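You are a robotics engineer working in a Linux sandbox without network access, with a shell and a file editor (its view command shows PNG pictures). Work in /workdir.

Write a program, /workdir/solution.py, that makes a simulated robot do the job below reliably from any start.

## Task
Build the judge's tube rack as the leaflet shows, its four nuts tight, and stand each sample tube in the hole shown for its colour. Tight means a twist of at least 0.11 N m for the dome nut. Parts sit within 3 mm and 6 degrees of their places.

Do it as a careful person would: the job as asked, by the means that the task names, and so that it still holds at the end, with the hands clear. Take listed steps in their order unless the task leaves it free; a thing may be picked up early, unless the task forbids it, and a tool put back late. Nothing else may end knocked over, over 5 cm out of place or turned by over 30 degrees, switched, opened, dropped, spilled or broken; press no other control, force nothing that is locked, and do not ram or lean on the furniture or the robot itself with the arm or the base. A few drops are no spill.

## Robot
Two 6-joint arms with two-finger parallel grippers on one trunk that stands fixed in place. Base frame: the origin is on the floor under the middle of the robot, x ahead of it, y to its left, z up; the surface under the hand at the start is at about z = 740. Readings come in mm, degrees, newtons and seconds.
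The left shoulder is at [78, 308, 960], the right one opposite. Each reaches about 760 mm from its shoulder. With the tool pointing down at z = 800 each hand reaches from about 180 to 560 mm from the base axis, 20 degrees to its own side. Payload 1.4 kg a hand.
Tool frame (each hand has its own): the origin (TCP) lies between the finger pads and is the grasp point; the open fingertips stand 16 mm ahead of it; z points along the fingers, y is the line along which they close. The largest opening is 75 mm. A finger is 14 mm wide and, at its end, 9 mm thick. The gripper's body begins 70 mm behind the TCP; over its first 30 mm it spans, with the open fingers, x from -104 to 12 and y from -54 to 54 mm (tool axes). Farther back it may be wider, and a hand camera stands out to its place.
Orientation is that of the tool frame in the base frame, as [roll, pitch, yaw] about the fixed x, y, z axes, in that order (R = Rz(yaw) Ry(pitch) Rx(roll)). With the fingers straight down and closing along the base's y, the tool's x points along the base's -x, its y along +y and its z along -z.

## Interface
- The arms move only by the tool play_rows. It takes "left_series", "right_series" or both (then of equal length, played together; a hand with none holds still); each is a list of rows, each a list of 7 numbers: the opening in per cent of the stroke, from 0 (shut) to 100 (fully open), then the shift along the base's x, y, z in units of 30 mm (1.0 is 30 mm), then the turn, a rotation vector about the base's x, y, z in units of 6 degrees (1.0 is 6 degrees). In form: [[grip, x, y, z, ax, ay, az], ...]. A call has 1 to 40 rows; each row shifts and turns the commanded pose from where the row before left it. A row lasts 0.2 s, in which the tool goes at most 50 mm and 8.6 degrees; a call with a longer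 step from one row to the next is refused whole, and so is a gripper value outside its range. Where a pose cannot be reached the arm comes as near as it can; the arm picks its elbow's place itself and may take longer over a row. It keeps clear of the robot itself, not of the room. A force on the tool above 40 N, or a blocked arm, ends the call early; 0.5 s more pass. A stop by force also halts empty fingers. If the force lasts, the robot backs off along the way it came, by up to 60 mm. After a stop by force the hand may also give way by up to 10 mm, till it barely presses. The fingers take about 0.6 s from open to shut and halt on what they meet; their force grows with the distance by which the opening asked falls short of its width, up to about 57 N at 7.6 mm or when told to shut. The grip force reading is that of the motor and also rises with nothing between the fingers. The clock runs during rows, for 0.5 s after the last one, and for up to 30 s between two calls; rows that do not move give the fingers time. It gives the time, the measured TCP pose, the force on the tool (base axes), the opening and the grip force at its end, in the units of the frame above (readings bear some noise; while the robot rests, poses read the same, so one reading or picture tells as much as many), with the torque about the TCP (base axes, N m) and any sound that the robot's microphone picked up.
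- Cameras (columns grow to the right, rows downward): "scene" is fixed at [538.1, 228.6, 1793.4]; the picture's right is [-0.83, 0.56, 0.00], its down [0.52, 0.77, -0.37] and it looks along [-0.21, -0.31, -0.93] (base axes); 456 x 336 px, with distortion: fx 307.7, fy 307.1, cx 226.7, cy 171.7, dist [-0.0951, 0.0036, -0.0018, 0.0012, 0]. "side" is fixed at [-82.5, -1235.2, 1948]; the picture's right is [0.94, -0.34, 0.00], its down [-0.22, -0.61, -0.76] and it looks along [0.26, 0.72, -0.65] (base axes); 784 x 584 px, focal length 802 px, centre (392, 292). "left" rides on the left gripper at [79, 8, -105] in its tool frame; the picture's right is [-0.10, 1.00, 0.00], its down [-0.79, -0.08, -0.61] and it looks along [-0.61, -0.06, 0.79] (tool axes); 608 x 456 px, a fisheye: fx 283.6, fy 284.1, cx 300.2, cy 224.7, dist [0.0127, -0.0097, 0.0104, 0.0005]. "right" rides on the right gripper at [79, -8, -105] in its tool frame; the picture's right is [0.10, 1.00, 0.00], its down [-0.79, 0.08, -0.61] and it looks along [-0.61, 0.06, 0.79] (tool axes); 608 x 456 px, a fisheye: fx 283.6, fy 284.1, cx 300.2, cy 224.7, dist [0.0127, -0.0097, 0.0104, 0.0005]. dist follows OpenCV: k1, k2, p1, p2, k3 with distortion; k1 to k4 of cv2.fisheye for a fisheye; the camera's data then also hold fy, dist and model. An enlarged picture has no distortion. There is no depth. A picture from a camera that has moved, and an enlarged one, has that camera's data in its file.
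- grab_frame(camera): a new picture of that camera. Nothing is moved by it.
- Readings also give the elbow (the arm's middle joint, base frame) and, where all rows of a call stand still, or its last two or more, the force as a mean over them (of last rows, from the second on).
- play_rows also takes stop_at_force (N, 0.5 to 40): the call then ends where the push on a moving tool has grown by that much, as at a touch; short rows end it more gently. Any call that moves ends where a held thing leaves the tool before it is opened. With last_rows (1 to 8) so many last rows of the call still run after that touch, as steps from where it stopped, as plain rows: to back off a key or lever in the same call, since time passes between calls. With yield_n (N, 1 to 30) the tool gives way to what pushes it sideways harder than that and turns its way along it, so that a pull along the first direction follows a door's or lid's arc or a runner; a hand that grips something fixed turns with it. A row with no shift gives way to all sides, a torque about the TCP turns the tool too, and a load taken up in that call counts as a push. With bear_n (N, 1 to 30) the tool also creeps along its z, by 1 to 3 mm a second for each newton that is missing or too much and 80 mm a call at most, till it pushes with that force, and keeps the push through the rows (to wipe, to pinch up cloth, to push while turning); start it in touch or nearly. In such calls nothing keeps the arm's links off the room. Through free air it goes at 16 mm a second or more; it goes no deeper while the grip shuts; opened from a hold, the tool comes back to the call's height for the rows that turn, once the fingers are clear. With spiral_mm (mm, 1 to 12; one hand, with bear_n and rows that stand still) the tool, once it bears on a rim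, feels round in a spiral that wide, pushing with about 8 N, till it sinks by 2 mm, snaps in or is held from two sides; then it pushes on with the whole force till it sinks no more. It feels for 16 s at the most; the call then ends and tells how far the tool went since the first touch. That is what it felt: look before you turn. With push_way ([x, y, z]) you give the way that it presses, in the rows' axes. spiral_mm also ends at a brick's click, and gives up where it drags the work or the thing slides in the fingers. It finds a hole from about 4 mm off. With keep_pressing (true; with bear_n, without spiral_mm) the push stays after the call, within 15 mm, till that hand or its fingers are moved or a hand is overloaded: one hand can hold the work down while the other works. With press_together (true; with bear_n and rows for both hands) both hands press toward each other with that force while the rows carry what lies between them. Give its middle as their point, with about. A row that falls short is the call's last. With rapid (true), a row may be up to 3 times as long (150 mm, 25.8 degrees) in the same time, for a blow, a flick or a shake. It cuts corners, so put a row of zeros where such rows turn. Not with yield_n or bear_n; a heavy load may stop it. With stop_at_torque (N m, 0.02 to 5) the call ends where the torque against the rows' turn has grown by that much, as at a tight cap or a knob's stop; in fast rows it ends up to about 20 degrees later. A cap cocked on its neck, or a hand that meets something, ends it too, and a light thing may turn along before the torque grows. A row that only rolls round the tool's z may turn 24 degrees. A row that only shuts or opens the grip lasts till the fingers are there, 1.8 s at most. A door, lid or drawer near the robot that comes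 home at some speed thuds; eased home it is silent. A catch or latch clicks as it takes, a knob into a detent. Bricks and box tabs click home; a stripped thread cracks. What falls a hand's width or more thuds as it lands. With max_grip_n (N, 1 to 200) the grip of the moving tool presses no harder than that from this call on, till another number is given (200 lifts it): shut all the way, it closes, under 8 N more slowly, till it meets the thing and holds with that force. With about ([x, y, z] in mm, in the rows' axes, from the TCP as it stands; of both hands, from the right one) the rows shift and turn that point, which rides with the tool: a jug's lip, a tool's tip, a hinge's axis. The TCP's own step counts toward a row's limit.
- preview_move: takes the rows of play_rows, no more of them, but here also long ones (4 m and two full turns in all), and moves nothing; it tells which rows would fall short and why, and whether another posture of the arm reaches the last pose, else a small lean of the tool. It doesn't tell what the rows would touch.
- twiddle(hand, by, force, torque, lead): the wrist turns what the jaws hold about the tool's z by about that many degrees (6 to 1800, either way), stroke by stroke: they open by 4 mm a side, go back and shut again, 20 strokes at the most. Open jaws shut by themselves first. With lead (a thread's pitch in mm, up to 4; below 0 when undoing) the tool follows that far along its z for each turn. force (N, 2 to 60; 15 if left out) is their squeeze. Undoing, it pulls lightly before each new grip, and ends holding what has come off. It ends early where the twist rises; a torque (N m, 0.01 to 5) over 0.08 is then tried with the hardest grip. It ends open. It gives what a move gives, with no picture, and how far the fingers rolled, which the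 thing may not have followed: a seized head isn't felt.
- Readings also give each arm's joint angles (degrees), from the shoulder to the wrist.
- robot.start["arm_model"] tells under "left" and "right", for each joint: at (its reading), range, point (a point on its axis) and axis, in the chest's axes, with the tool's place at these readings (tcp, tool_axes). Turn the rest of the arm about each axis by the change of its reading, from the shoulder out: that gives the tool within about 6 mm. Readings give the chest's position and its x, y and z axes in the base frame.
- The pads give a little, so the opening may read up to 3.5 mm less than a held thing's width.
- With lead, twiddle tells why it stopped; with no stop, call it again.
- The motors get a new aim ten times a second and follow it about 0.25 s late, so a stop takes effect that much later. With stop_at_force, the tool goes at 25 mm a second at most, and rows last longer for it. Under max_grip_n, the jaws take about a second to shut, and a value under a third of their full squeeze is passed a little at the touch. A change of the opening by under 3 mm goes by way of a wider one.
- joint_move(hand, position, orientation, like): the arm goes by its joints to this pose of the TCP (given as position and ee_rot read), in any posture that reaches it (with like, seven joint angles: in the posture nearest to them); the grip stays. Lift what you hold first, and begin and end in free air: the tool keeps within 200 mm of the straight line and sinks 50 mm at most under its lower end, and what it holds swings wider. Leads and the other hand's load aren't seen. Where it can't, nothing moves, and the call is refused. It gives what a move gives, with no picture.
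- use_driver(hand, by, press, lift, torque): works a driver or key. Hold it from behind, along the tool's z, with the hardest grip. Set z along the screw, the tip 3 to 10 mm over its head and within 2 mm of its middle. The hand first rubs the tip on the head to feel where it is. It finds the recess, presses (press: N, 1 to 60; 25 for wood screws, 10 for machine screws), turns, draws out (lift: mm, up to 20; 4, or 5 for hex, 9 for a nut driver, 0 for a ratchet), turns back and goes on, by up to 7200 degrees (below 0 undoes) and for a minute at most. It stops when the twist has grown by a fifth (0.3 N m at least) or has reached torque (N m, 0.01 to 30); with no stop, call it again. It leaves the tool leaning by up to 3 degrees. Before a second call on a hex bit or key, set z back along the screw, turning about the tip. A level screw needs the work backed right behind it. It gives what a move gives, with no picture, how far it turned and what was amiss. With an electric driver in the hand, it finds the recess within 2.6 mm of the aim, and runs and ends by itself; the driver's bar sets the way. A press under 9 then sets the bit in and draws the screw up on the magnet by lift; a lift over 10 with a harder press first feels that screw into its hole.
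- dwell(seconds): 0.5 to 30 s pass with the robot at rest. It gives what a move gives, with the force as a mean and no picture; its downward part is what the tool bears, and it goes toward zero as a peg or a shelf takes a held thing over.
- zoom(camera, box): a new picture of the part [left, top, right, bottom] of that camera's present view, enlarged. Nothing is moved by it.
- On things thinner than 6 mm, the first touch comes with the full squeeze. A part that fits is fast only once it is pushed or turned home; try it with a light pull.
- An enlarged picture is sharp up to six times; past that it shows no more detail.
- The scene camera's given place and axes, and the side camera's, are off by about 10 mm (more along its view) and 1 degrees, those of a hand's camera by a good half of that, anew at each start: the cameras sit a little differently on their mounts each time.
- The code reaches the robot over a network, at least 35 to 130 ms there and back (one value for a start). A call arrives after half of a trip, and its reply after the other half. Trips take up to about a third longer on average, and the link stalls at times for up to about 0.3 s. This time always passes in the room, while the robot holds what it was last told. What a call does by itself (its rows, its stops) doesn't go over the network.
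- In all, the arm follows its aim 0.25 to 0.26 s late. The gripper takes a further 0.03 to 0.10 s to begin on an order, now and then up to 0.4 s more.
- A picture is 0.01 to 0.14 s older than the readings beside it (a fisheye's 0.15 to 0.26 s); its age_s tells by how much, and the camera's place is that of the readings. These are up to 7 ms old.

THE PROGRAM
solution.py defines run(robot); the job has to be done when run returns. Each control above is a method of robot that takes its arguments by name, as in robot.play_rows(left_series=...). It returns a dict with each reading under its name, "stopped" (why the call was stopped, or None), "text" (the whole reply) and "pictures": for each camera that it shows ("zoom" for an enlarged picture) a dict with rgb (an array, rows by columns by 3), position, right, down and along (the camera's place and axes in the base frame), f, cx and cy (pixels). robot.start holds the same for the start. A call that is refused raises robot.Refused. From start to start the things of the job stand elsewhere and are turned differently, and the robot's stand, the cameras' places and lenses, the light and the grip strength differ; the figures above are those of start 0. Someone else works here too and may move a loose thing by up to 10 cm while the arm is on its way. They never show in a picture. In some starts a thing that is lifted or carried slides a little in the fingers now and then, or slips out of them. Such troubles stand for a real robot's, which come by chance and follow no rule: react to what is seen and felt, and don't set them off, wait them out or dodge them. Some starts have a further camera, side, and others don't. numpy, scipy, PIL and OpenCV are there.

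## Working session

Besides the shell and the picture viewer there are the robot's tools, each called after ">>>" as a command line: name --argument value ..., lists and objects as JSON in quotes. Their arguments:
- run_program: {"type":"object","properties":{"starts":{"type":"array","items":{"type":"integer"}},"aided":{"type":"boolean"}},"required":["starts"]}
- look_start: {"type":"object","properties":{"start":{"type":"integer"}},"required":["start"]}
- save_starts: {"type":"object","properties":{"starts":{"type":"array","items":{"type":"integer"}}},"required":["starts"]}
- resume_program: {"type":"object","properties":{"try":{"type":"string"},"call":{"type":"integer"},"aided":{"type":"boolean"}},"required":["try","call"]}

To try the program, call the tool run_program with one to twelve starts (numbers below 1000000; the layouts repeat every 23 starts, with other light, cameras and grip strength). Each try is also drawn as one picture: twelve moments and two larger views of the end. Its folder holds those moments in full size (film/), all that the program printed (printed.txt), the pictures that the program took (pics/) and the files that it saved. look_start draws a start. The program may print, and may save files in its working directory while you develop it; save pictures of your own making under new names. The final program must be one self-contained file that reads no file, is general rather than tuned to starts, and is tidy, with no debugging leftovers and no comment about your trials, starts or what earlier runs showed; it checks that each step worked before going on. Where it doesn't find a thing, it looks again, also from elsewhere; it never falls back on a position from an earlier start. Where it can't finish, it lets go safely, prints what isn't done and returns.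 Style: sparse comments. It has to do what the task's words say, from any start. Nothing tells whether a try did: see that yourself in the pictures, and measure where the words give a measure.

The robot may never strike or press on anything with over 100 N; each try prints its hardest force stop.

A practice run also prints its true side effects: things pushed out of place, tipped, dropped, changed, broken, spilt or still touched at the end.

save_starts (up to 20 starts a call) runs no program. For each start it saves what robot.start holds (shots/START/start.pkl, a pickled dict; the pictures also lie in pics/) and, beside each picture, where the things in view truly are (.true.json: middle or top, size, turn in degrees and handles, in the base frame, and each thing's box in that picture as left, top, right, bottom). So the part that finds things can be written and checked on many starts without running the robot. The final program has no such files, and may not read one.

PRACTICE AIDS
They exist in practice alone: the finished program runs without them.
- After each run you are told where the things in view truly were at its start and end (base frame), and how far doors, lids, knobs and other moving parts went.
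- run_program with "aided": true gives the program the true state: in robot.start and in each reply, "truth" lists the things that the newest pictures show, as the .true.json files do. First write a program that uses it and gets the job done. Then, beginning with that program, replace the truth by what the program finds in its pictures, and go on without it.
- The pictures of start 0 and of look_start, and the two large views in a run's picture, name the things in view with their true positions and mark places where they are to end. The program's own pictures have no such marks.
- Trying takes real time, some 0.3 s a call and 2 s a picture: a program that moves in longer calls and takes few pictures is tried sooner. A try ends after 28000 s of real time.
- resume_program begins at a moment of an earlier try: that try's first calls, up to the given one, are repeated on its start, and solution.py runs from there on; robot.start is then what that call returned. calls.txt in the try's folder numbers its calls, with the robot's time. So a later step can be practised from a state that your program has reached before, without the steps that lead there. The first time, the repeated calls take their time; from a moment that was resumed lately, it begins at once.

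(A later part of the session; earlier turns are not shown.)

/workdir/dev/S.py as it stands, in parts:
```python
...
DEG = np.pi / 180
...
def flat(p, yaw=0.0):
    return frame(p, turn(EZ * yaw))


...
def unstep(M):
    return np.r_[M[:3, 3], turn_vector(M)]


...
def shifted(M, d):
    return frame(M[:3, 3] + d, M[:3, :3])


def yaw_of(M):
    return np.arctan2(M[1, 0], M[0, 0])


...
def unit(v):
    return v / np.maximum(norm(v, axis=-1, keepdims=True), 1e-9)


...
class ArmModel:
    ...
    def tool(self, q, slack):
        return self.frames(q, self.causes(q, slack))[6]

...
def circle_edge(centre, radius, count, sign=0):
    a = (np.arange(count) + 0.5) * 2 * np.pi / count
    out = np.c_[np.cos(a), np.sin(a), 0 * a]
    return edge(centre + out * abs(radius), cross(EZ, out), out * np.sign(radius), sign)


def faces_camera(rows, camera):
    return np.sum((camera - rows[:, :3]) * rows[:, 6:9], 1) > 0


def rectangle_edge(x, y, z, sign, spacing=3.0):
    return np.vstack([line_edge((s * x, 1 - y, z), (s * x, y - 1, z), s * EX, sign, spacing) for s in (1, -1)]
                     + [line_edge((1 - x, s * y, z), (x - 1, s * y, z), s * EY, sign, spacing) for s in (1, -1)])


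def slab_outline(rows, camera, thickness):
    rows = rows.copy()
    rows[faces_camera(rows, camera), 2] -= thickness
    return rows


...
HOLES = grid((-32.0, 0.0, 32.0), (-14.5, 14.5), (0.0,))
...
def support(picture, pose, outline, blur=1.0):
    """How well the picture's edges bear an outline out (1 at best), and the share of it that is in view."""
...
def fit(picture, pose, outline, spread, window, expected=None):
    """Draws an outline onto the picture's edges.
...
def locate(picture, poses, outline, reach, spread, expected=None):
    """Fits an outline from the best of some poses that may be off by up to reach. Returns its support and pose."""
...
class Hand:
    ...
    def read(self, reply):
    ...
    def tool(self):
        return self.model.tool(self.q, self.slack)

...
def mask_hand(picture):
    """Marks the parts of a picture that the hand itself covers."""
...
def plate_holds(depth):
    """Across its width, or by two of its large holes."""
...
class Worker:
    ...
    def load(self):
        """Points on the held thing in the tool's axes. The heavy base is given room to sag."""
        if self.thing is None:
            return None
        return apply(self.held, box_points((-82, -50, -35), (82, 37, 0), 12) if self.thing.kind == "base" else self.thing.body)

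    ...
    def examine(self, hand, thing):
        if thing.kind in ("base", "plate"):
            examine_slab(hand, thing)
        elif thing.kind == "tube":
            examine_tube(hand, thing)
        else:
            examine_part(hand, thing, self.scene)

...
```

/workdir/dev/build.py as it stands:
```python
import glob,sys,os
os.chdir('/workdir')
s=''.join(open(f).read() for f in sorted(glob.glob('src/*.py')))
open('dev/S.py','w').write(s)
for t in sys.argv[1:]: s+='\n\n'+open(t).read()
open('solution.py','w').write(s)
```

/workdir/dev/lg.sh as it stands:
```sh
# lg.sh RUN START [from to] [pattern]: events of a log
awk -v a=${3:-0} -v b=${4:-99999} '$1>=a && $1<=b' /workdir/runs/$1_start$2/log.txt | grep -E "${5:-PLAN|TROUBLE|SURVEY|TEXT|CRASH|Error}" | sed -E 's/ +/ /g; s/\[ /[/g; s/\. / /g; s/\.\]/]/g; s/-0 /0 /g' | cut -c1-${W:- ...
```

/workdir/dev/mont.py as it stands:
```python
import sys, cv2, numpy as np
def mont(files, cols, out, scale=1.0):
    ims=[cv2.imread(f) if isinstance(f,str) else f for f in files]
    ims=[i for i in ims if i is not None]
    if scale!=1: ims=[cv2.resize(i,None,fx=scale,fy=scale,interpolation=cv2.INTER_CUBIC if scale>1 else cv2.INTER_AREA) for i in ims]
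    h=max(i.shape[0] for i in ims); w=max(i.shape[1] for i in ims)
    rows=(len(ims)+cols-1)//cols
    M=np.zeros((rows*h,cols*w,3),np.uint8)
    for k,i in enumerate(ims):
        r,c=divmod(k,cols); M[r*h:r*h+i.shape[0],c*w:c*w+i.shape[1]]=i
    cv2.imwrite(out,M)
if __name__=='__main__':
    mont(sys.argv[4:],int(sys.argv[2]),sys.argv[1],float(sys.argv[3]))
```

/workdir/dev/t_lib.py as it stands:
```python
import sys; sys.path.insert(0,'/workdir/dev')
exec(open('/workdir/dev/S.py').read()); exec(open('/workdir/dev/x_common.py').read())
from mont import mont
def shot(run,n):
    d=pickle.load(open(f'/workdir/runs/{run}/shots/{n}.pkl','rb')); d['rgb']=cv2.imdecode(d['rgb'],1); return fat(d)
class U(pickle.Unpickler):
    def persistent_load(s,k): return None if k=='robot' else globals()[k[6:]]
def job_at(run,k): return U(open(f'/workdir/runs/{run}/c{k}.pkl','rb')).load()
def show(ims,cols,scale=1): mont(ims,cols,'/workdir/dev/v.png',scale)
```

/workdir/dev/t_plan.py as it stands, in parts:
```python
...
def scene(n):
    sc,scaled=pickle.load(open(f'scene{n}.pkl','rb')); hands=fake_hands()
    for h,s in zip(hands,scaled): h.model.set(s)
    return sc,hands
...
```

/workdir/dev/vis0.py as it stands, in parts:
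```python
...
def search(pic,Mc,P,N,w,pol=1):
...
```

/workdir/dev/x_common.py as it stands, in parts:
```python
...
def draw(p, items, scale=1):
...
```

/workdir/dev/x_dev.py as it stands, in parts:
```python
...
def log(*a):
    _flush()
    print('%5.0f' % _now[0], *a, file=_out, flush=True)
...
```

View /workdir/dev/v.png

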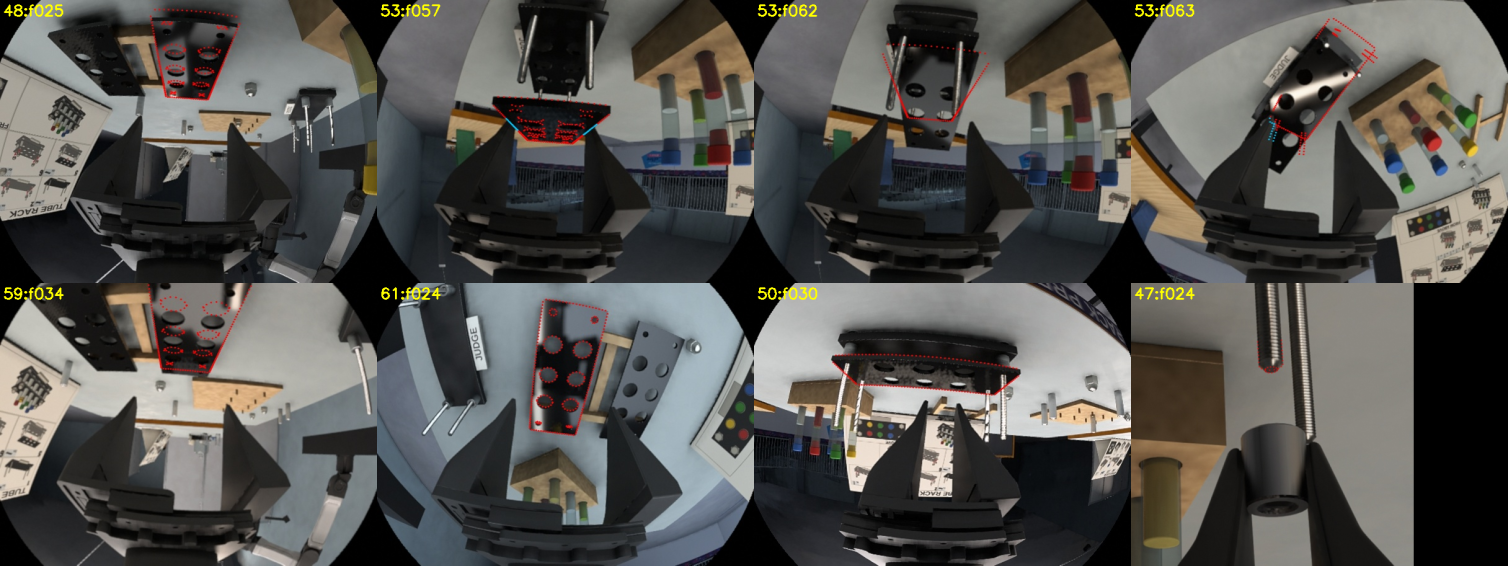

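```bash
cd /workdir; python3 dev/build.py; cat > dev/t_tmp.py <<'EOF'
from t_lib import *
import re
cases=[]
for s in (46,47,48,50,51,53,58,59,61,63):
    run=f'032_start{s}'; step=None
    for l in open(f'/workdir/runs/{run}/log.txt'):
        m=re.search(r'STEP (\d+)',l)
        if m: step=int(m.group(1))
        m=re.search(r'PLAN (\w+) +\[(.*?)\].*lean (\d+)',l)
        if m: kind,place,lean=m.group(1),np.array(m.group(2).split(),float),m.group(3)
        m=re.search(r'fit(\d+) examine.examine_slab pic(\d+)',l)
        if m and kind=='plate':
            j=job_at(run,step); pl=min((t for t in j.scene.loose if t.kind=='plate'),key=lambda t:norm(t.place-place))
            cases.append((s,int(m.group(1)),int(m.group(2)),lean,flat(pl.place,yaw_of(pl.pose))))
pickle.dump(cases,open('cases.pkl','wb'))
def variant(rs,hs,steep):
    rim=rectangle_edge(74,29,0,rs); holes=np.vstack([circle_edge(c,-9,10,hs) for c in HOLES])
    def f(camera):
        h=slab_outline(holes,camera,4)
        return np.vstack([slab_outline(rim,camera,4),h[unit(camera-h[:,:3])[:,2]>steep]])
    return f
V={'rim+':variant(1,0,2),'rim0':variant(0,0,2),'r0h0':variant(0,0,.45),'r+h0':variant(1,0,.45)}
ims=[]
for s,f,n,lean,pose in cases:
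    p=mask_hand(shot(f'032_start{s}',n)); line=f'{s}:{f} L{lean} '
    for name,o in V.items():
        deeper=unit(pose[:3,3]-p.pose[:3,3])
        best=max((locate(p,[shifted(pose,d)],o,4,(12,12,3,.7,.7,4),pose) for d in [deeper*k for k in (0,-4,4,-9,9)]+[pose[:3,0]*k for k in (-7,7)]),key=lambda x:x[0])
        line+=f'| {name} {best[0]:.2f} '+' '.join('%3.0f'%v for v in unstep(inv(pose)@best[1])[:3])
        if name=='r+h0' and best[0]<.62: im=draw(p,[(best[1],o)]); cv2.putText(im,f'{s}:{f}',(5,25),0,.8,(0,255,255),2); ims.append(im)
    print(line,'share %.2f'%support(p,best[1],V['rim+'])[1])
show(ims[:12],4,.62)
EOF
cd dev; python3 t_tmp.py
```

```text
46:22 L0 | rim+ 0.72  -0  -1   1| rim0 0.91  -0  -1   1| r0h0 0.90  -0  -1   1| r+h0 0.76  -0  -1   1 share 1.00
46:26 L15 | rim+ 0.75  -0  -1   3| rim0 0.92  -0  -1   3| r0h0 0.93  -0  -1   3| r+h0 0.81  -0  -1   3 share 1.00
46:29 L15 | rim+ 0.00   0   0   0| rim0 0.00   0   0   0| r0h0 0.00   0   0   0| r+h0 0.00   0   0   0 share 0.00
46:30 L15 | rim+ 0.76  -2  -1   0| rim0 0.91  -2  -1   0| r0h0 0.89  -2  -1   0| r+h0 0.79  -2  -1   0 share 1.00
46:54 L35 | rim+ 0.93  -2  -1   2| rim0 0.95  -2  -1   2| r0h0 0.92  -2  -1   2| r+h0 0.91  -2  -1   2 share 0.95
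46:55 L0 | rim+ 0.66   9  -2  -0| rim0 0.69   9  -2  -0| r0h0 0.72   6  -4  -3| r+h0 0.86   8  -5  -1 share 1.00
47:29 L15 | rim+ 0.93  -0  -1   3| rim0 0.94   2  -1   2| r0h0 0.89   2  -1   2| r+h0 0.86   2  -1   2 share 1.00
47:53 L35 | rim+ 0.77  -1   2   4| rim0 0.91  -1  -1   3| r0h0 0.82  -1  -0   3| r+h0 0.76  -1   2   4 share 0.96
47:54 L35 | rim+ 0.93  -9   1  -0| rim0 0.93  -9   1  -0| r0h0 0.89  -9   1  -0| r+h0 0.89  -9   1  -0 share 1.00
48:24 L30 | rim+ 0.62  -2  -1   0| rim0 0.84  -1  -1  -0| r0h0 0.80   2  -1   0| r+h0 0.62   3  -0  -1 share 1.00
48:25 L45 | rim+ 0.49  -5   1  -0| rim0 0.86   0   1  -1| r0h0 0.82  -3   1  -0| r+h0 0.52  -3   1  -0 share 1.00
48:26 L30 | rim+ 0.64   1  -2   1| rim0 0.85   1  -3   1| r0h0 0.80  -2  -2   2| r+h0 0.67  -2  -2   2 share 1.00
50:27 L45 | rim+ 0.80  -2   2  -0| rim0 0.87  -2   2  -0| r0h0 0.81  -2   2  -0| r+h0 0.76  -2   2  -0 share 1.00
50:56 L52 | rim+ 0.93  -3   2  -1| rim0 0.93  -3   2  -1| r0h0 0.90  -3   2  -1| r+h0 0.90  -3   2  -1 share 1.00
50:57 L52 | rim+ 0.75   2   1   0| rim0 0.90   3   1   0| r0h0 0.87   2   1   0| r+h0 0.75   2   1   0 share 1.00
51:21 L15 | rim+ 0.77  -1   0   1| rim0 0.81  -1   0   1| r0h0 0.80  -1   0   1| r+h0 0.78  -1   0   1 share 1.00
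51:48 L35 | rim+ 0.78  -4   1   2| rim0 0.91  -2  -2   0| r0h0 0.82  -1  -2  -0| r+h0 0.71  -2   1   2 share 0.96
51:49 L35 | rim+ 0.92  -6  -9  -1| rim0 0.92  -6  -9  -1| r0h0 0.88  -6  -9  -1| r+h0 0.88  -6  -9  -1 share 1.00
53:49 L15 | rim+ 0.88  -0  -0  -0| rim0 0.94  -0  -0  -0| r0h0 0.89  -0  -0  -0| r+h0 0.85  -0  -0  -0 share 1.00
53:55 L45 | rim+ 0.89  -1  -0   1| rim0 0.91   2  -0   1| r0h0 0.88  -1  -0   1| r+h0 0.88  -1  -0   1 share 1.00
53:65 L20 | rim+ 0.36   6  -3  -1| rim0 0.40  -3  -3  -0| r0h0 0.33  -3  -3  -0| r+h0 0.30  -3  -3  -0 share 1.00
58:36 L35 | rim+ 0.91  -0   1   1| rim0 0.92  -0   1   1| r0h0 0.85  -0   1   1| r+h0 0.84  -0   1   1 share 1.00
59:34 L45 | rim+ 0.81  -3   2  -0| rim0 0.85  -3   2  -0| r0h0 0.80  -3   2  -0| r+h0 0.77  -3   2  -0 share 0.84
59:35 L45 | rim+ 0.78  -9   2  -0| rim0 0.90  -0   2  -0| r0h0 0.84  -3   2   0| r+h0 0.74  -3   2   0 share 1.00
61:23 L15 | rim+ 0.61  -1   2   0| rim0 0.90   1   2  -0| r0h0 0.86   1   2  -0| r+h0 0.67   0   2   1 share 1.00
61:24 L0 | rim+ 0.58   3   3   4| rim0 0.76  -5   1  -3| r0h0 0.85  -0   1  -0| r+h0 0.62  -0   2   1 share 1.00
61:28 L15 | rim+ 0.41  13   2  -1| rim0 0.45  13   2  -0| r0h0 0.36   5   1  -3| r+h0 0.33  11   2  -1 share 0.84
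63:23 L15 | rim+ 0.63  -1  -2   0| rim0 0.87  -1  -2   0| r0h0 0.85  -1  -2   0| r+h0 0.68  -1  -2   0 share 0.95
```

View /workdir/dev/v.png

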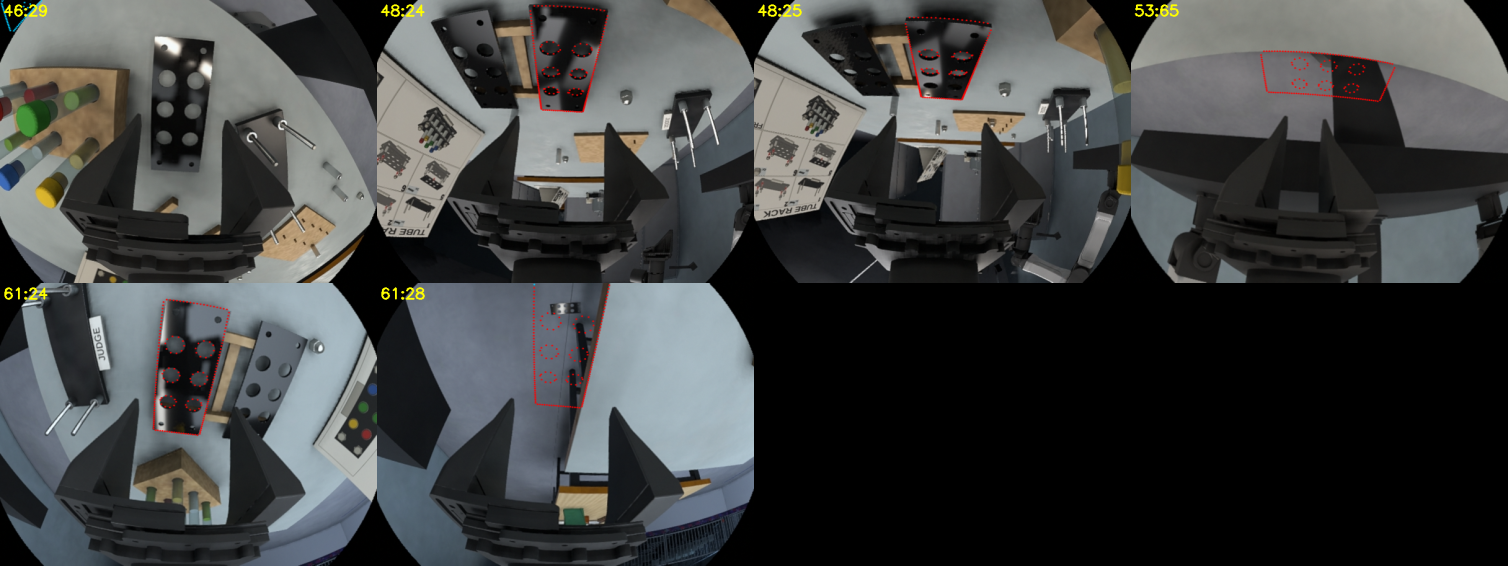

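```bash
cd /workdir; cat > dev/t_tmp.py <<'EOF'
from t_lib import *
import re
cases=pickle.load(open('cases.pkl','rb'))
HR=np.vstack([circle_edge(c,-9,10,0) for c in HOLES]); RIM=rectangle_edge(74,29,0,0)
def mixed(rows,camera,t=4):
    rows=rows.copy(); f=faces_camera(rows,camera); rows[f,2]-=t; rows[f,9]=1; return rows
def mh(camera): return mixed(np.vstack([RIM,HR[unit(camera-HR[:,:3])[:,2]>.4]]),camera)
def mh0(camera): return np.vstack([mixed(RIM,camera),slab_outline(HR[unit(camera-HR[:,:3])[:,2]>.4],camera,4)])
V={'mrim':lambda c:mixed(RIM,c),'mh':mh,'mh0':mh0}
if len(sys.argv)==1:
  for s,f,n,lean,pose in cases:
    p=mask_hand(shot(f'032_start{s}',n)); line=f'{s}:{f} L{lean} '
    for name,o in V.items():
        deeper=unit(pose[:3,3]-p.pose[:3,3])
        best=max((locate(p,[shifted(pose,d)],o,4,(12,12,3,.7,.7,4),pose) for d in [deeper*k for k in (0,-4,4,-9,9)]+[pose[:3,0]*k for k in (-7,7)]),key=lambda x:x[0])
        line+=f'| {name} {best[0]:.2f} '+' '.join('%4.1f'%v for v in unstep(inv(pose)@best[1])[:3])
    print(line)
EOF
cd dev; python3 t_tmp.py; grep -E "pick.fingers|onward.line|fit0" ../runs/032_start51/log.txt | awk '$1>560' | grep -B6 -A3 "fit04[89]" | sed -E 's/ +/ /g' | cut -c1-140 | tail -22
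```

```text
46:22 L0 | mrim 0.85 -0.1 -1.4  0.8| mh 0.81 -0.1 -1.4  0.9| mh0 0.86 -0.1 -1.4  0.9
46:26 L15 | mrim 0.92 -0.4 -1.0  2.9| mh 0.91 -0.3 -1.0  2.9| mh0 0.93 -0.3 -1.0  2.9
46:29 L15 | mrim 0.00  0.0  0.0  0.0| mh 0.00  0.0  0.0  0.0| mh0 0.00  0.0  0.0  0.0
46:30 L15 | mrim 0.89 -1.7 -0.9  0.4| mh 0.84 -2.1 -0.9  0.5| mh0 0.88 -2.1 -0.9  0.5
46:54 L35 | mrim 0.93 -2.4 -1.3  2.2| mh 0.91 -2.3 -1.4  2.4| mh0 0.91 -2.3 -1.4  2.4
46:55 L0 | mrim 0.69  9.1 -2.1 -0.3| mh 0.73  6.5 -3.8 -3.4| mh0 0.72  7.5 -3.0 -0.9
47:29 L15 | mrim 0.93 -0.2 -0.8  2.9| mh 0.84  2.0 -0.8  2.3| mh0 0.86  2.1 -0.8  2.3
47:53 L35 | mrim 0.77 -0.9  1.8  3.6| mh 0.74 -1.0  2.0  3.8| mh0 0.76 -1.0  2.0  3.8
47:54 L35 | mrim 0.93 -9.3  1.3 -0.4| mh 0.88 -9.4  1.3 -0.3| mh0 0.89 -9.0  1.6 -0.1
48:24 L30 | mrim 0.84 -1.4 -0.7 -0.2| mh 0.69  0.2 -0.9  0.6| mh0 0.79  1.6 -0.9  0.3
48:25 L45 | mrim 0.75 -4.4  0.5 -0.2| mh 0.70 -3.2  0.6 -0.2| mh0 0.71 -3.2  0.6 -0.2
48:26 L30 | mrim 0.84 -1.9 -2.6  0.8| mh 0.71  1.4 -2.5  0.4| mh0 0.80 -1.5 -2.3  1.9
50:27 L45 | mrim 0.86 -2.1  2.0 -0.1| mh 0.80 -2.1  2.0 -0.1| mh0 0.81 -2.1  2.0 -0.1
50:56 L52 | mrim 0.93 -3.1  2.3 -0.8| mh 0.86 -3.1  2.3 -0.8| mh0 0.87 -3.1  2.3 -0.8
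50:57 L52 | mrim 0.90  2.5  0.9  0.1| mh 0.85  2.5  0.9  0.1| mh0 0.85  2.5  0.9  0.1
51:21 L15 | mrim 0.81 -1.4  0.5  1.2| mh 0.72 -1.2  0.5  1.2| mh0 0.80 -1.2  0.5  1.2
51:48 L35 | mrim 0.78 -4.3  1.4  2.4| mh 0.68 -1.9  0.7  1.5| mh0 0.71 -1.9  0.7  1.5
51:49 L35 | mrim 0.92 -6.3 -8.7 -0.8| mh 0.88 -6.3 -8.7 -0.8| mh0 0.88 -6.3 -8.7 -0.8
53:49 L15 | mrim 0.94 -0.2 -0.4 -0.0| mh 0.85 -0.2 -0.4 -0.0| mh0 0.89 -0.2 -0.4 -0.0
53:55 L45 | mrim 0.89 -1.4 -0.1  0.9| mh 0.83 -1.4 -0.1  1.0| mh0 0.84 -1.4 -0.1  1.0
53:65 L20 | mrim 0.40 -2.7 -3.1 -0.3| mh 0.30 -2.6 -3.2 -0.1| mh0 0.33 -2.7 -3.0 -0.5
58:36 L35 | mrim 0.91 -0.5  1.1  0.6| mh 0.84 -0.4  1.1  0.7| mh0 0.84 -0.4  1.1  0.7
59:34 L45 | mrim 0.85 -2.6  2.3 -0.4| mh 0.77 -3.4  2.3 -0.3| mh0 0.80 -3.4  2.3 -0.3
59:35 L45 | mrim 0.84 -5.0  1.8  0.2| mh 0.74 -3.1  1.7  0.1| mh0 0.75 -3.1  1.7  0.1
61:23 L15 | mrim 0.85  1.2  2.2 -0.3| mh 0.75  1.1  2.2 -0.4| mh0 0.83  1.1  2.2 -0.3
61:24 L0 | mrim 0.75  0.2  0.0  0.1| mh 0.79 -0.3  1.3 -0.1| mh0 0.85 -0.3  1.3 -0.1
61:28 L15 | mrim 0.45  7.5  1.9 -0.6| mh 0.30  8.8  2.1  0.6| mh0 0.35  8.6  2.1  0.5
63:23 L15 | mrim 0.81 -0.9 -1.6  0.4| mh 0.74 -1.0 -1.6  0.4| mh0 0.81 -1.0 -1.6  0.4
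 576 fit048 examine.examine_slab pic67 0.33 [-2. 0.6 1.3 0.1 0.2 -0.3] 33 33 33 33 33 33 33 -8 -4 16 -5 26 18 14
 578 r onward.line [ 651.1 -217.6 790. ] lag [-0.8 0.4 -1.6] F [ 4. 1. -0.] M -0.02 0.04 0.0 yaw -158 op 38.1 
 580 r onward.line [ 653.5 -217. 793.5] lag [ 0.5 0.5 -0.4] F [ 9. 1. -1.] M -0.04 0.1 -0.02 yaw -158 op 38.1 
 581 r onward.line [ 650.2 -216.8 790. ] lag [-1.6 0.9 -2.7] F [-1. 1. -2.] M 0.03 -0.02 -0.01 yaw -158 op 38.1 
 582 r onward.line [ 654.4 -217.2 773.3] lag [0.6 0.9 0.4] F [-3. -0. 1.] M -0.01 0.02 -0.01 yaw -158 op 38.1 
 584 r onward.line [ 653.1 -217.8 771. ] lag [1.5 0.3 1.2] F [-10. -1. 2.] M -0.02 -0.08 -0.08 yaw -158 op 38.1 
 584 r onward.line [ 653.6 -216.7 770.8] lag [2.8 0.7 1.7] F [ 0. -1. 1.] M -0.03 -0.09 0.03 yaw -158 op 38.1 
 587 r pick.fingers [ 657.6 -215.5 776. ] lag [6.8 2. 6.9] F [1. 0. 4.] M -0.01 0.07 -0.01 yaw -158 op 0.0 
 588 r pick.fingers [ 659.3 -214.6 777.5] lag [8.4 2.9 8.5] F [ 4. 0. -0.] M 0.02 0.02 0.0 yaw -158 op 38.0 
 596 fit049 examine.examine_slab pic68 0.75 [-6.3 -8.7 -0.8 0.1 0.3 3.3] 75 75 75 75 75
 599 r onward.line [ 643.2 -215.4 791.7] lag [-0.6 1.5 1.5] F [0. 0. 1.] M -0.01 0.01 -0.01 yaw 163 op 27.0 
 600 r onward.line [ 643.3 -216.5 790.7] lag [-0.5 1.5 0.7] F [-1. -0. 0.] M -0.06 0.02 -0.02 yaw 163 op 27.0 
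 601 r onward.line [ 643.6 -216.5 791.2] lag [-0.1 1.5 0.3] F [-5. -0. -0.] M 0.0 -0.04 0.03 yaw 164 op 27.0 
```

```bash
cd /workdir; for s in 46 47 50 51 58; do echo "== $s"; awk '/PLAN plate/{on=1} /PLAN [^p]/{on=0} on' runs/032_start$s/log.txt | grep -E "PLAN|pick.fingers|rise|onward.line|examine.examine_slab" | awk '/PLAN/{print; n=0; next} /examine_slab/{print; next} /onward/{last=$0; next} /pick.fingers/{if(!n++){print last; print}}' | sed -E 's/ +/ /g; s/\[ /[/g; s/\. / /g; s/M [^y]*//' | cut -c1-118 | grep -A3 -E "lean (20|35|52|45)"; done
```

```text
== 46
 839 PLAN plate [326 -226 744.] left lean 35 cost 3.9 -> rack [0 0 60.] drop 0
 846 fit054 examine.examine_slab pic128 0.83 [-2.3 -1.4 2.4 -0.4 0 -0.1] 83 83 83 83 83
 852 l onward.line [316.6 -225.4 762.8] lag [2.7 -6.6 9.5] F [4 -4 7.] yaw 78 op 38.2 
 854 l pick.fingers [316.2 -227.5 762.5] lag [2.5 -9 9.5] F [-3 7 7.] yaw 77 op 0.0 
== 47
 500 PLAN plate [601 70 758.] left lean 35 cost 3.9 -> rack [0 0 60.] drop 0
 507 fit053 examine.examine_slab pic70 0.52 [-0.9 1.9 3.7 0.2 0 -0.3] 52 52 52 52 52 52 52 26 34 15 24 20 24 12
 515 l onward.line [594.9 57.5 773.7] lag [2.7 -1.8 1.8] F [5 -1 2.] yaw 137 op 38.4 
 518 l pick.fingers [599.4 54.8 779 ] lag [7 -4.5 7.2] F [5 -1 5.] yaw 137 op 0.4 
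 521 PLAN plate [599 69 762.] left lean 35 cost 2.7 -> rack [0 0 60.] drop 0
 527 fit054 examine.examine_slab pic71 0.74 [-9.4 1.3 -0.3 0.1 -0.1 -4.8] 74 74 74 74 74
 535 l onward.line [578.1 76.9 771.5] lag [1.1 -0.5 -1 ] F [3 -2 0.] yaw 174 op 27.1 
 537 l pick.fingers [577.1 77.3 771.6] lag [0.1 -0.3 -0.7] F [-2 1 0.] yaw 174 op 13.1 
== 50
 407 PLAN plate [617 -62 758.] right lean 45 cost 4.4 -> rack [0 0 18.] drop 0
 426 fit027 examine.examine_slab pic50 0.52 [-2.1 2.1 -0.1 -0.1 0.1 -0.2] 52 52 52 52 48 52 25 52 20 14 17 14 17 23
 434 r onward.line [591.2 -47 768.4] lag [1.9 2 1.4] F [1 0 1.] yaw 179 op 27.2 
 436 r pick.fingers [591 -47.8 767.6] lag [1.9 1.5 1 ] F [0 1 2.] yaw 179 op 13.0 
 671 PLAN plate [707 -64 758.] right lean 52 cost 4.5 -> rack [0 0 60.] drop 0
 686 fit056 examine.examine_slab pic74 0.60 [-3.1 2.3 -0.9 -0.1 0.2 -0.3] 60 60 60 60 60 60 60 60 39 33 35 46 40 17
 686 PLAN plate [705 -67 757.] right lean 52 cost 3.6 -> rack [0 0 60.] drop 0
 694 fit057 examine.examine_slab pic75 0.49 [2.5 0.9 0.1 -0.1 0.1 0.3] 49 49 49 49 49 49 49 39 36 41 25 7 29 15
 703 r onward.line [679.9 -47.7 767.4] lag [4.7 2.7 2.9] F [5 2 -0.] yaw 179 op 27.2 
 705 r pick.fingers [679.5 -48.5 766.6] lag [4.3 2.1 2.3] F [-2 -1 2.] yaw 179 op 13.1 
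== 51
 559 PLAN plate [655 -228 758.] right lean 35 cost 4.4 -> rack [0 0 60.] drop 0
 576 fit048 examine.examine_slab pic67 0.33 [-2 0.6 1.3 0.1 0.2 -0.3] 33 33 33 33 33 33 33 -8 -4 16 -5 26 18 14
 584 r onward.line [653.6 -216.7 770.8] lag [2.8 0.7 1.7] F [0 -1 1.] yaw -158 op 38.1 
 587 r pick.fingers [657.6 -215.5 776 ] lag [6.8 2 6.9] F [1 0 4.] yaw -158 op 0.0 
 590 PLAN plate [654 -229 759.] right lean 35 cost 3.3 -> rack [0 0 60.] drop 0
 596 fit049 examine.examine_slab pic68 0.75 [-6.3 -8.7 -0.8 0.1 0.3 3.3] 75 75 75 75 75
 605 r onward.line [643.8 -216.6 769.4] lag [2.3 0.4 1.1] F [5 1 -0.] yaw 163 op 27.0 
 607 r pick.fingers [643.1 -216.6 768.9] lag [1.8 0.7 1.4] F [7 1 -0.] yaw 163 op 13.0 
== 58
 579 PLAN plate [660 -129 758.] right lean 35 cost 4.0 -> rack [0 0 18.] drop 0
 586 fit036 examine.examine_slab pic85 0.67 [-0.4 1.1 0.7 0.1 0.2 1.2] 67 67 67 67 67 67 67 67 22 20 12 67 26 5
 595 r onward.line [634 -139.2 768.2] lag [1.1 0.9 -0.5] F [4 1 0.] yaw 166 op 26.9 
 596 r pick.fingers [634.3 -139.6 768.3] lag [1.5 0.6 -0.1] F [5 1 0.] yaw 166 op 13.3 
```

```bash
cd /workdir; cat > dev/t_tmp2.py <<'EOF'
import sys; sys.argv.append('x')
exec(open('t_tmp.py').read())
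ims=[]
for s,n,lean,hole in ((53,132,45,0),(59,87,45,0),(50,52,45,1),(50,77,52,1),(47,73,35,1),(58,87,35,1),(51,70,35,1),(46,131,0,0)):
    p=mask_hand(shot(f'032_start{s}',n)); res=[]
    hs=[h for h in plate_holds(7 if s!=46 else 3.8) if abs(np.degrees(np.arccos(-h.tool[2,2]))-lean)<1 and h.tool[0,2]+abs(h.tool[1,2])>=0 and (abs(h.width-14)<1 if hole else h.width==58)]
    for k,h in enumerate(hs):
        pose=p.tool@inv(h.tool); deeper=unit(pose[:3,3]-p.pose[:3,3]); flatd=pose[:3,0]
        for d in ((0,-3,3) if hole else range(-36,37,4)):
            sc,f=locate(p,[shifted(pose,(deeper if hole else flatd)*d)],mh0,2,(3,3,1.5,2,2,1.5))
            res.append((sc,k,d,f,unstep(inv(pose)@f)/(1,1,1,DEG,DEG,DEG)))
    res.sort(key=lambda r:-r[0])
    print(s,n,lean,hole,' | '.join('%.2f h%d %s'%(r[0],r[1],r[4].round(1)) for r in res[:3]).replace('  ',' '))
    ims.append(draw(p,[(res[0][3],mh0)]))
show(ims,4,.62)
EOF
cd dev; python3 t_tmp2.py | sed -E 's/ +/ /g'
```

```text
53 132 45 0 0.92 h0 [20.5 -0.1 1.9 -0.3 0.1 -0.3] | 0.92 h1 [ 0.5 -0.1 1.9 -0.3 0.1 -0.3] | 0.92 h0 [20.4 -0.1 1.9 -0.3 0.1 -0.3]
59 87 45 0 0.83 h0 [21.1 0. 0.7 -0.2 0.2 -0.1] | 0.83 h1 [ 1.1 0. 0.7 -0.2 0.2 -0.1] | 0.83 h0 [21.2 0. 0.7 -0.1 0.1 -0.1]
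50 52 45 1 0.91 h0 [-0.3 -2.5 0.6 -0.1 0.1 -0.3] | 0.91 h0 [-0.4 -2.4 0.6 -0.1 0.1 -0.3] | 0.91 h0 [-0.4 -2.4 0.6 -0.1 0.1 -0.3]
50 77 52 1 0.80 h0 [-0.1 -2.2 -0.7 -0.4 -0.1 -0.4] | 0.79 h0 [ 0.1 -2.8 -0.7 -0.5 -0. -0.3] | 0.79 h0 [ 0.6 -3.3 -0.7 -0.5 0. 0.2]
47 73 35 1 0.96 h0 [-0. -0.8 0.6 -0.3 0.1 0.1] | 0.96 h0 [-0. -0.7 0.5 -0.3 0.1 0.1] | 0.96 h0 [-0.1 -0.6 0.5 -0.3 0.1 0.1]
58 87 35 1 0.94 h1 [-0.3 -0.5 0.7 -0.1 -0.3 0. ] | 0.94 h1 [-0.3 -0.3 0.6 -0.1 -0.3 0.1] | 0.94 h1 [-0.3 -0.4 0.7 -0.1 -0.3 0. ]
51 70 35 1 0.95 h0 [-0. -1.1 1.4 -0.3 0. 0.4] | 0.95 h0 [-0. -1.1 1.4 -0.3 0. 0.3] | 0.95 h0 [-0.1 -1.1 1.3 -0.3 0. 0.3]
46 131 0 0 0.78 h0 [ 1. -0.2 0.1 0. -0.2 0.1] | 0.78 h1 [-19. -0.2 0.1 0. -0.2 0.1] | 0.78 h0 [ 1. -0.2 0.1 0. -0.2 0.1]
```

View /workdir/dev/v.png

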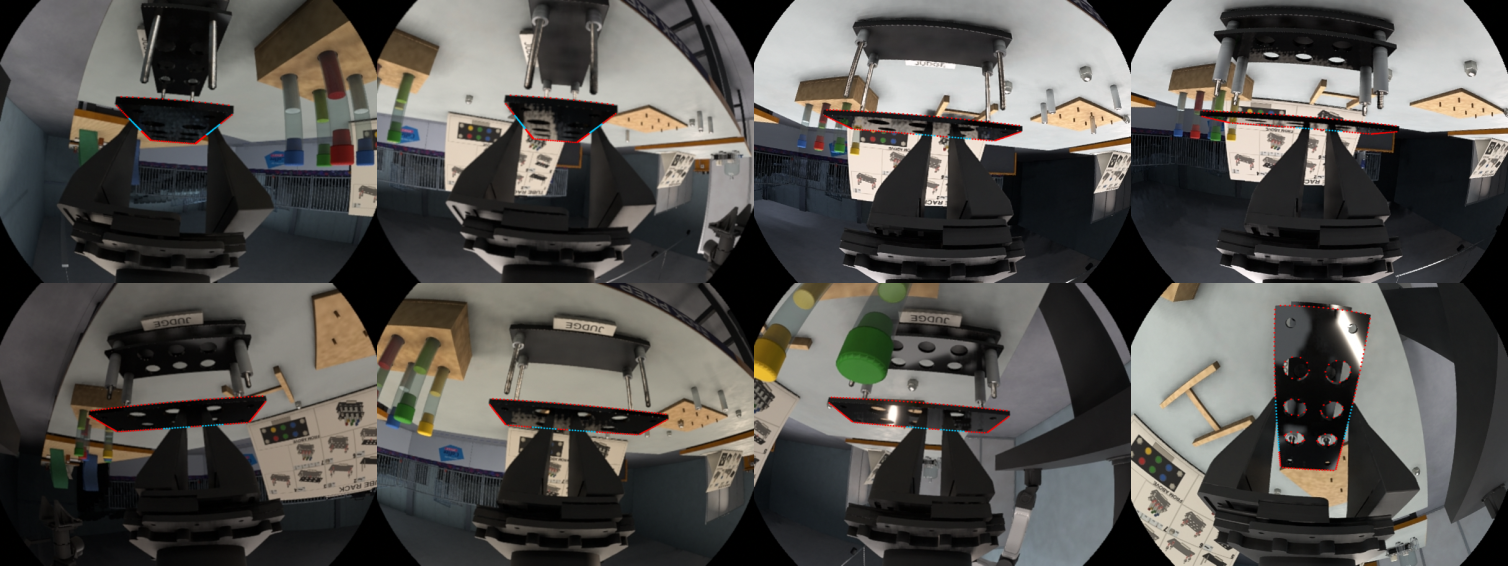

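```bash
cd /workdir; W=160 bash dev/lg.sh 032 46 1140 1168 . | grep -v CHECK | head -14; python3 - <<'EOF'
import re,glob,collections
D=collections.defaultdict(list)
for f in sorted(glob.glob('/workdir/runs/032_start*/log.txt')):
    kind=None;n=0;s=f.split('start')[1][:2]
    for l in open(f):
        m=re.search(r'PLAN (\w+).*lean (\d+).*-> (rack)?',l)
        if m:
            if kind and n: D[kind].append(f'{n}(L{lean})' if n>1 else '1')
            kind=m.group(1) if m.group(3) else None; lean=m.group(2); n=0; tried=0
        if 'examine_held' in l and n==0: n=1
        if 'glide.line' in l and 'prev' in dir() and 'onward.line' in prev and n and 0: pass
        prev=l
EOF
grep -c "seek" runs/032_start47/log.txt; W=150 bash dev/lg.sh 032 47 150 200 . | grep -v -E "CHECK|STEP" | cut -c1-125 | head -40
```

```text
 1141 r glide.line [680.3 -189.5 849.1] lag [-0.5 0.5 -1.1] F [-1 1 0] M -0.06 0.05 -0.03 yaw -165 op 14.2 
 1142 r seek.hover [680.6 -189.4 849.6] lag [-0.5 0.5 -1.1] F [0 1 1] M -0.02 0.04 -0.01 yaw -165 op 14.2 
 1142 fit079 hover.examine_slab pic176 0.33 [-12 -4.7 17.5 0.6 -1 0.7] 18 17 25 14 25 26 33 18 17 11 19 20 12 29
 1142 TROUBLE Lost the base is not where it was @ work>advance>move>thread_on>seek>hover>examine_slab
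 1146 r glide.line [680.4 -188.7 866.6] lag [-0.2 0.8 -3 ] F [1 1 -1] M 0.02 0.0 -0.01 yaw -165 op 14.2 
 1151 r go.travel [321.1 -55.5 804.1] lag [31.6 11.7 20 ] F [5 1 4] M -0.04 -0.15 -0.04 yaw -114 op 14.2 
 1152 r glide.line [326.4 -50.9 800.9] lag [37.3 16.5 26.5] F [4 -4 12] M 0.05 -0.05 -0.05 yaw -113 op 14.2 
 1154 r onward.line [333.7 -48.8 802.3] lag [82.4 35.4 53.8] F [0 -1 4] M -0.02 0.19 0.05 yaw -112 op 14.2 stopped in row 8 (right hand): the force on the tool 
 1155 r put_down.hover [333.2 -50.2 800.9] lag [-0.6 -1.3 -1.3] F [-1 0 3] M 0.02 -0.1 -0.08 yaw -112 op 14.2 
 1158 fit080 hover.examine_held pic177 0.25 [-0.6 2 -2.3 0.3 0.2 0.7] 23 25 21
 1158 r glide.line [315.4 -50.5 791.4] lag [25.8 16.8 17.6] F [2 -1 11] M -0.1 -0.37 -0.11 yaw -113 op 14.3 
 1160 r onward.line [312.7 -53.9 784.3] lag [48.6 30.2 28.4] F [-1 -5 27] M -0.11 -0.76 -0.21 yaw -115 op 14.3 
 1160 r put_down.hover [313.1 -53.5 785.1] lag [48.6 30.2 28.4] F [-1 -5 25] M -0.1 -0.77 -0.21 yaw -115 op 14.3 
 1162 fit081 hover.examine_held pic178 0.58 [-1.3 1.7 0.7 -0.1 0.1 3.9] 51 52 58
22
 150 l let_go.fingers [358.6 100.7 807.2] lag [0 0.8 1.1] F [-1 2 2] M 0.04 -0.05 0.02 yaw 167 op 25.3 
 152 l glide.line [357.4 100.7 855.9] lag [-1.2 0 -1.3] F [0 0 -0] M -0.01 -0.03 -0.02 yaw 167 op 25.3 
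 153 l move.put_down [357.4 100.7 855.7] lag [-1.2 0 -1.2] F [0 0 -2] M 0.0 -0.02 -0.02 yaw 167 op 25.3 
 153 fit002 examine.examine_slab pic29 0.69 [-2.8 -2 -4.2 -0.1 0 -4.2] 69 45 42 61 35
 153 PLAN short [312 219 740] left lean 0 cost 0.7 -> rack [-63 19 0] drop 15
 160 l go.travel [312.2 219 819.3] lag [0.2 -0.1 0.3] F [0 0 0] M 0.03 -0.01 -0.03 yaw -170 op 30.1 
 161 l move.pick [312 218.1 819.4] lag [0.2 -0.1 0.3] F [0 -1 2] M 0.01 0.01 -0.02 yaw -170 op 30.1 
 162 fit003 examine.examine_part pic30 0.81 [-0.5 -0.6 0.1 0 0 0 ] 81 40 42
 162 l glide.line [312.2 218.7 819.2] lag [-0.6 0.3 0.1] F [-1 -1 -0] M 0.05 -0.03 -0.04 yaw -170 op 30.1 
 164 l glide.line [312.6 218.6 781.5] lag [-0.2 0.2 0.4] F [0 0 2] M 0.05 -0.02 0.02 yaw -170 op 30.1 
 166 l onward.line [311.5 218.3 758.4] lag [-1.4 0.1 -0.4] F [0 -1 1] M -0.01 0.02 -0.01 yaw -170 op 30.1 
 167 l onward.line [314.1 218.2 759.2] lag [-0.1 -0.1 -0.4] F [-2 0 1] M 0.03 -0.04 0.0 yaw -170 op 30.1 
 168 l onward.line [311.9 218.4 758.5] lag [-1 -0.1 -1.1] F [2 0 -1] M 0.04 -0.01 -0.01 yaw -170 op 30.1 
 170 l pick.fingers [312 218 759.1] lag [-0.8 -0.6 -0.4] F [0 0 1] M 0.0 0.03 0.02 yaw -170 op 10.7 
 171 l glide.line [310.8 217.6 777.5] lag [-1.3 -0.3 -1.6] F [1 0 -2] M -0.01 -0.03 0.0 yaw -170 op 10.7 
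 175 l go.travel [395.7 80.5 856.5] lag [-0.5 0.2 -0.5] F [-4 2 0] M 0.01 0.0 -0.02 yaw 146 op 10.7 
 177 l glide.line [395.5 80.8 847.9] lag [-0.6 0.4 0.9] F [-1 0 1] M 0.03 0.01 -0.01 yaw 146 op 10.7 
 178 l seek.hover [395.4 80.8 848 ] lag [-0.6 0.4 0.8] F [0 0 1] M 0.0 0.02 -0.02 yaw 146 op 10.7 
 178 fit004 hover.examine_slab pic31 0.87 [-4 -4.8 1.9 0.3 -0.2 -2.8] 68 87 66 87 55
 178 fit005 hover.examine_held pic32 0.79 [-1.7 0.3 0.6 0.1 -0.5 0 ] 79 78 79
 180 fit006 hover.examine_tip pic32 0.74 [-0.6 0.7 -0.4 0 0 0 ] 
 180 l glide.line [396.2 82.6 852.9] lag [-0.6 -0.7 -1.2] F [-1 1 -1] M 0.03 0.01 0.0 yaw 143 op 10.7 
 181 l onward.line [396.4 83.1 854.6] lag [-1.1 -0.9 -0.7] F [-2 0 -1] M 0.0 -0.05 0.0 yaw 143 op 10.7 
 182 l seek.hover [395.8 82.3 854.6] lag [-1.1 -0.9 -0.7] F [-1 0 -1] M -0.02 -0.04 0.03 yaw 143 op 10.7 
 182 fit007 hover.examine_slab pic33 0.88 [0 0.1 1.9 0.4 -0.2 -0.1] 88 88 88 88 88
 182 fit008 hover.examine_held pic34 0.80 [0.7 0 -1.3 0.3 0.1 0 ] 79 80 78
 184 fit009 hover.examine_tip pic34 0.89 [0.7 -0.5 0.1 0 0 0 ] 
 184 l onward.line [398 83.3 845 ] lag [-1 0 0.8] F [-1 0 1] M 0.03 0.01 0.02 yaw 143 op 10.7 
 186 l onward.line [398.1 82.7 843 ] lag [-0.9 0.3 0.3] F [-2 2 1] M 0.03 -0.03 0.0 yaw 143 op 10.7 
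 188 l onward.line [398.3 82.4 831.3] lag [-0.6 0.3 0.7] F [-3 2 0] M 0.01 0.03 0.03 yaw 143 op 10.7 
 190 l onward.line [397.9 82.3 788.6] lag [-0.7 0.3 1.3] F [0 0 2] M 0.02 -0.03 0.02 yaw 143 op 10.7 
 191 l let_go.fingers [398.1 82.4 787.6] lag [-0.6 0.3 0.3] F [0 -1 1] M 0.01 0.03 0.0 yaw 143 op 18.7 
 193 l glide.line [397.6 82.1 846.1] lag [-0.5 -0.3 -1.5] F [0 0 -1] M 0.02 -0.01 0.0 yaw 143 op 18.7 
 194 l move.thread_on [397.8 82.2 845.6] lag [-0.5 -0.3 -1.5] F [1 0 -1] M 0.01 0.01 -0.02 yaw 143 op 18.7 
 194 fit010 thread_on.examine_seat pic35 0.77 [0.6 1.4 0.1 0.1 0.2 0 ] 
 194 PLAN short [596 426 740] left lean 25 cost 0.7 -> rack [-63 -19 0] drop 0
 200 l go.travel [590.3 423.8 821 ] lag [-1.1 -0.6 0.7] F [-4 0 0] M 0.0 -0.04 -0.02 yaw -160 op 30.0 
```

```bash
cd /workdir; python3 - <<'EOF'
import re,glob,collections,numpy as np
for f in sorted(glob.glob('/workdir/runs/032_start*/log.txt'))+['/workdir/runs/031_start26/log.txt']:
    D=collections.defaultdict(list);H=collections.defaultdict(list);S=collections.defaultdict(list);h=None;kind=None
    for l in open(f):
        m=re.search(r'^\s*\d+\s+([lr]) ',l)
        if m: h=m.group(1)
        m=re.search(r'PLAN (\w+)',l)
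        if m: kind=m.group(1)
        m=re.search(r'fit\d+ (\S+) pic\d+ (\S+) \[(.*?)\]',l)
        if m and float(m.group(2))>.75 and kind in('short','long'):
            d=np.array(m.group(3).split(),float)
            if 'hover.examine_slab' in l: D[h].append(d[2])
            if 'held' in l and first: H[h].append(d[[0,2]]); first=False
        if 'PLAN' in l: first=True
    print(f.split('/')[3],' | '.join('%s rack z %.1f±%.1f n%d held x,z %s'%(k,np.mean(v),np.std(v),len(v),np.mean(H[k],0).round(1) if H[k] else '') for k,v in sorted(D.items())))
EOF
```

```text
032_start46 l rack z 1.6±0.7 n5 held x,z [0.  0.7] | r rack z 1.0±0.2 n3 held x,z [ 0.3 -0.2]
032_start47 l rack z 2.1±0.8 n10 held x,z [-1.1  1.3]
032_start48 l rack z 1.6±1.5 n4 held x,z [0.2 0.8]
032_start50 l rack z 2.3±0.7 n3 held x,z [1.1 1.7] | r rack z 1.1±1.0 n6 held x,z [0.3 0.9]
032_start51 l rack z 1.5±0.6 n4 held x,z [-1.6  1.8] | r rack z 0.7±0.2 n4 held x,z [0.9 0.6]
032_start53 l rack z 4.5±0.2 n2 held x,z [-1.5  1.5] | r rack z 2.6±1.1 n5 held x,z [1.3 1.7]
032_start55 l rack z 0.1±1.7 n4 held x,z [0.9 0.5] | r rack z -1.8±0.2 n2 held x,z [3.  0.8]
032_start58 l rack z 1.5±0.2 n2 held x,z [1.4 0.6] | r rack z 0.1±1.0 n9 held x,z [ 1.2 -0.5]
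032_start59 l rack z 3.3±0.9 n5 held x,z [-1.4  1.5] | r rack z 2.5±1.2 n3 held x,z [ 0.5 -0.7]
032_start61 l rack z 1.1±0.3 n2 held x,z [-0.6  0.4] | r rack z -0.6±0.0 n2 held x,z [ 0.6 -0.6]
032_start63 l rack z 0.2±0.5 n8 held x,z [-0.7  0.6]
032_start68 l rack z 1.2±1.9 n4 held x,z [-0.6  1.6] | r rack z 0.9±0.0 n1 held x,z [-1.2  2.4]
031_start26 
```

```bash
cd /workdir; W=150 bash dev/lg.sh 032 47 0 3000 "fit|PLAN tube" | tail -14; cd dev; python3 - <<'EOF'
from t_lib import *
import re
L=open('/workdir/runs/032_start47/log.txt').read(); i=L.index('PLAN tube')
ps=re.findall(r'fit\d+ (\S+) pic(\d+)',L[i:])
print(ps[:9])
sel=[int(n) for k,n in ps[:4]]+[int(n) for k,n in ps[-4:]]
ims=[]
for n in sel:
    im=shot('032_start47',n).rgb[:,:,::-1].copy()
    if im.shape[0]>456: im=cv2.copyMakeBorder(cv2.resize(im,(456,456),interpolation=cv2.INTER_AREA),0,0,0,152,0)
    ims.append(im)
show(ims,4,.66)
EOF
```

```text
 1223 fit100 examine.examine_tube pic113 0.68 [4.1 -2.2 0.1 0 0 0 ] 
 1244 fit101 hover.examine_slab pic114 0.68 [0 2.2 0.4 1 0 1.8] 68 68 68 68 51
 1246 fit102 hover.examine_held pic115 0.53 [-0.2 0.3 -0.6 0 0.1 0 ] 53 51 52
 1257 fit103 thread_on.examine_seat pic116 0.69 [1.6 -0.7 -1.2 1.7 0.1 0 ] 
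 1257 PLAN tube red [320 -194 746] right lean 0 cost 0.3 -> rack [32 14 0] drop 6
 1264 fit104 examine.examine_tube pic117 0.56 [2.8 2 0.1 0 0 0 ] 
 1283 fit105 hover.examine_slab pic118 0.69 [2.3 -1 -1.3 0 0.2 0.1] 69 69 69 69 69
 1286 fit106 hover.examine_held pic119 0.50 [0.4 0.4 0.6 0.2 0.1 0 ] 50 50 36
 1296 fit107 thread_on.examine_seat pic120 0.76 [-1.1 0.3 -0.1 -0.1 -0.5 0 ] 
 1296 PLAN tube yellow [348 -130 746] right lean 0 cost 0.9 -> rack [32 -14 0] drop 12
 1302 fit108 examine.examine_tube pic121 0.74 [2.6 -2 0.2 0 0 0 ] 
 1322 fit109 hover.examine_slab pic122 0.73 [-2.3 0.2 0.1 0 0 0.3] 73 73 73 73 59
 1325 fit110 hover.examine_held pic123 0.52 [0.6 0.6 0.8 0.1 0.1 0 ] 52 52 50
 1335 fit111 thread_on.examine_seat pic124 0.77 [0.5 0.4 -1.2 -0.5 0 0 ] 
[('examine.examine_tube', '101'), ('hover.examine_slab', '102'), ('hover.examine_held', '103'), ('thread_on.examine_seat', '104'), ('examine.examine_tube', '105'), ('hover.examine_slab', '106'), ('hover.examine_held', '107'), ('thread_on.examine_seat', '108'), ('examine.examine_tube', '109')]
```

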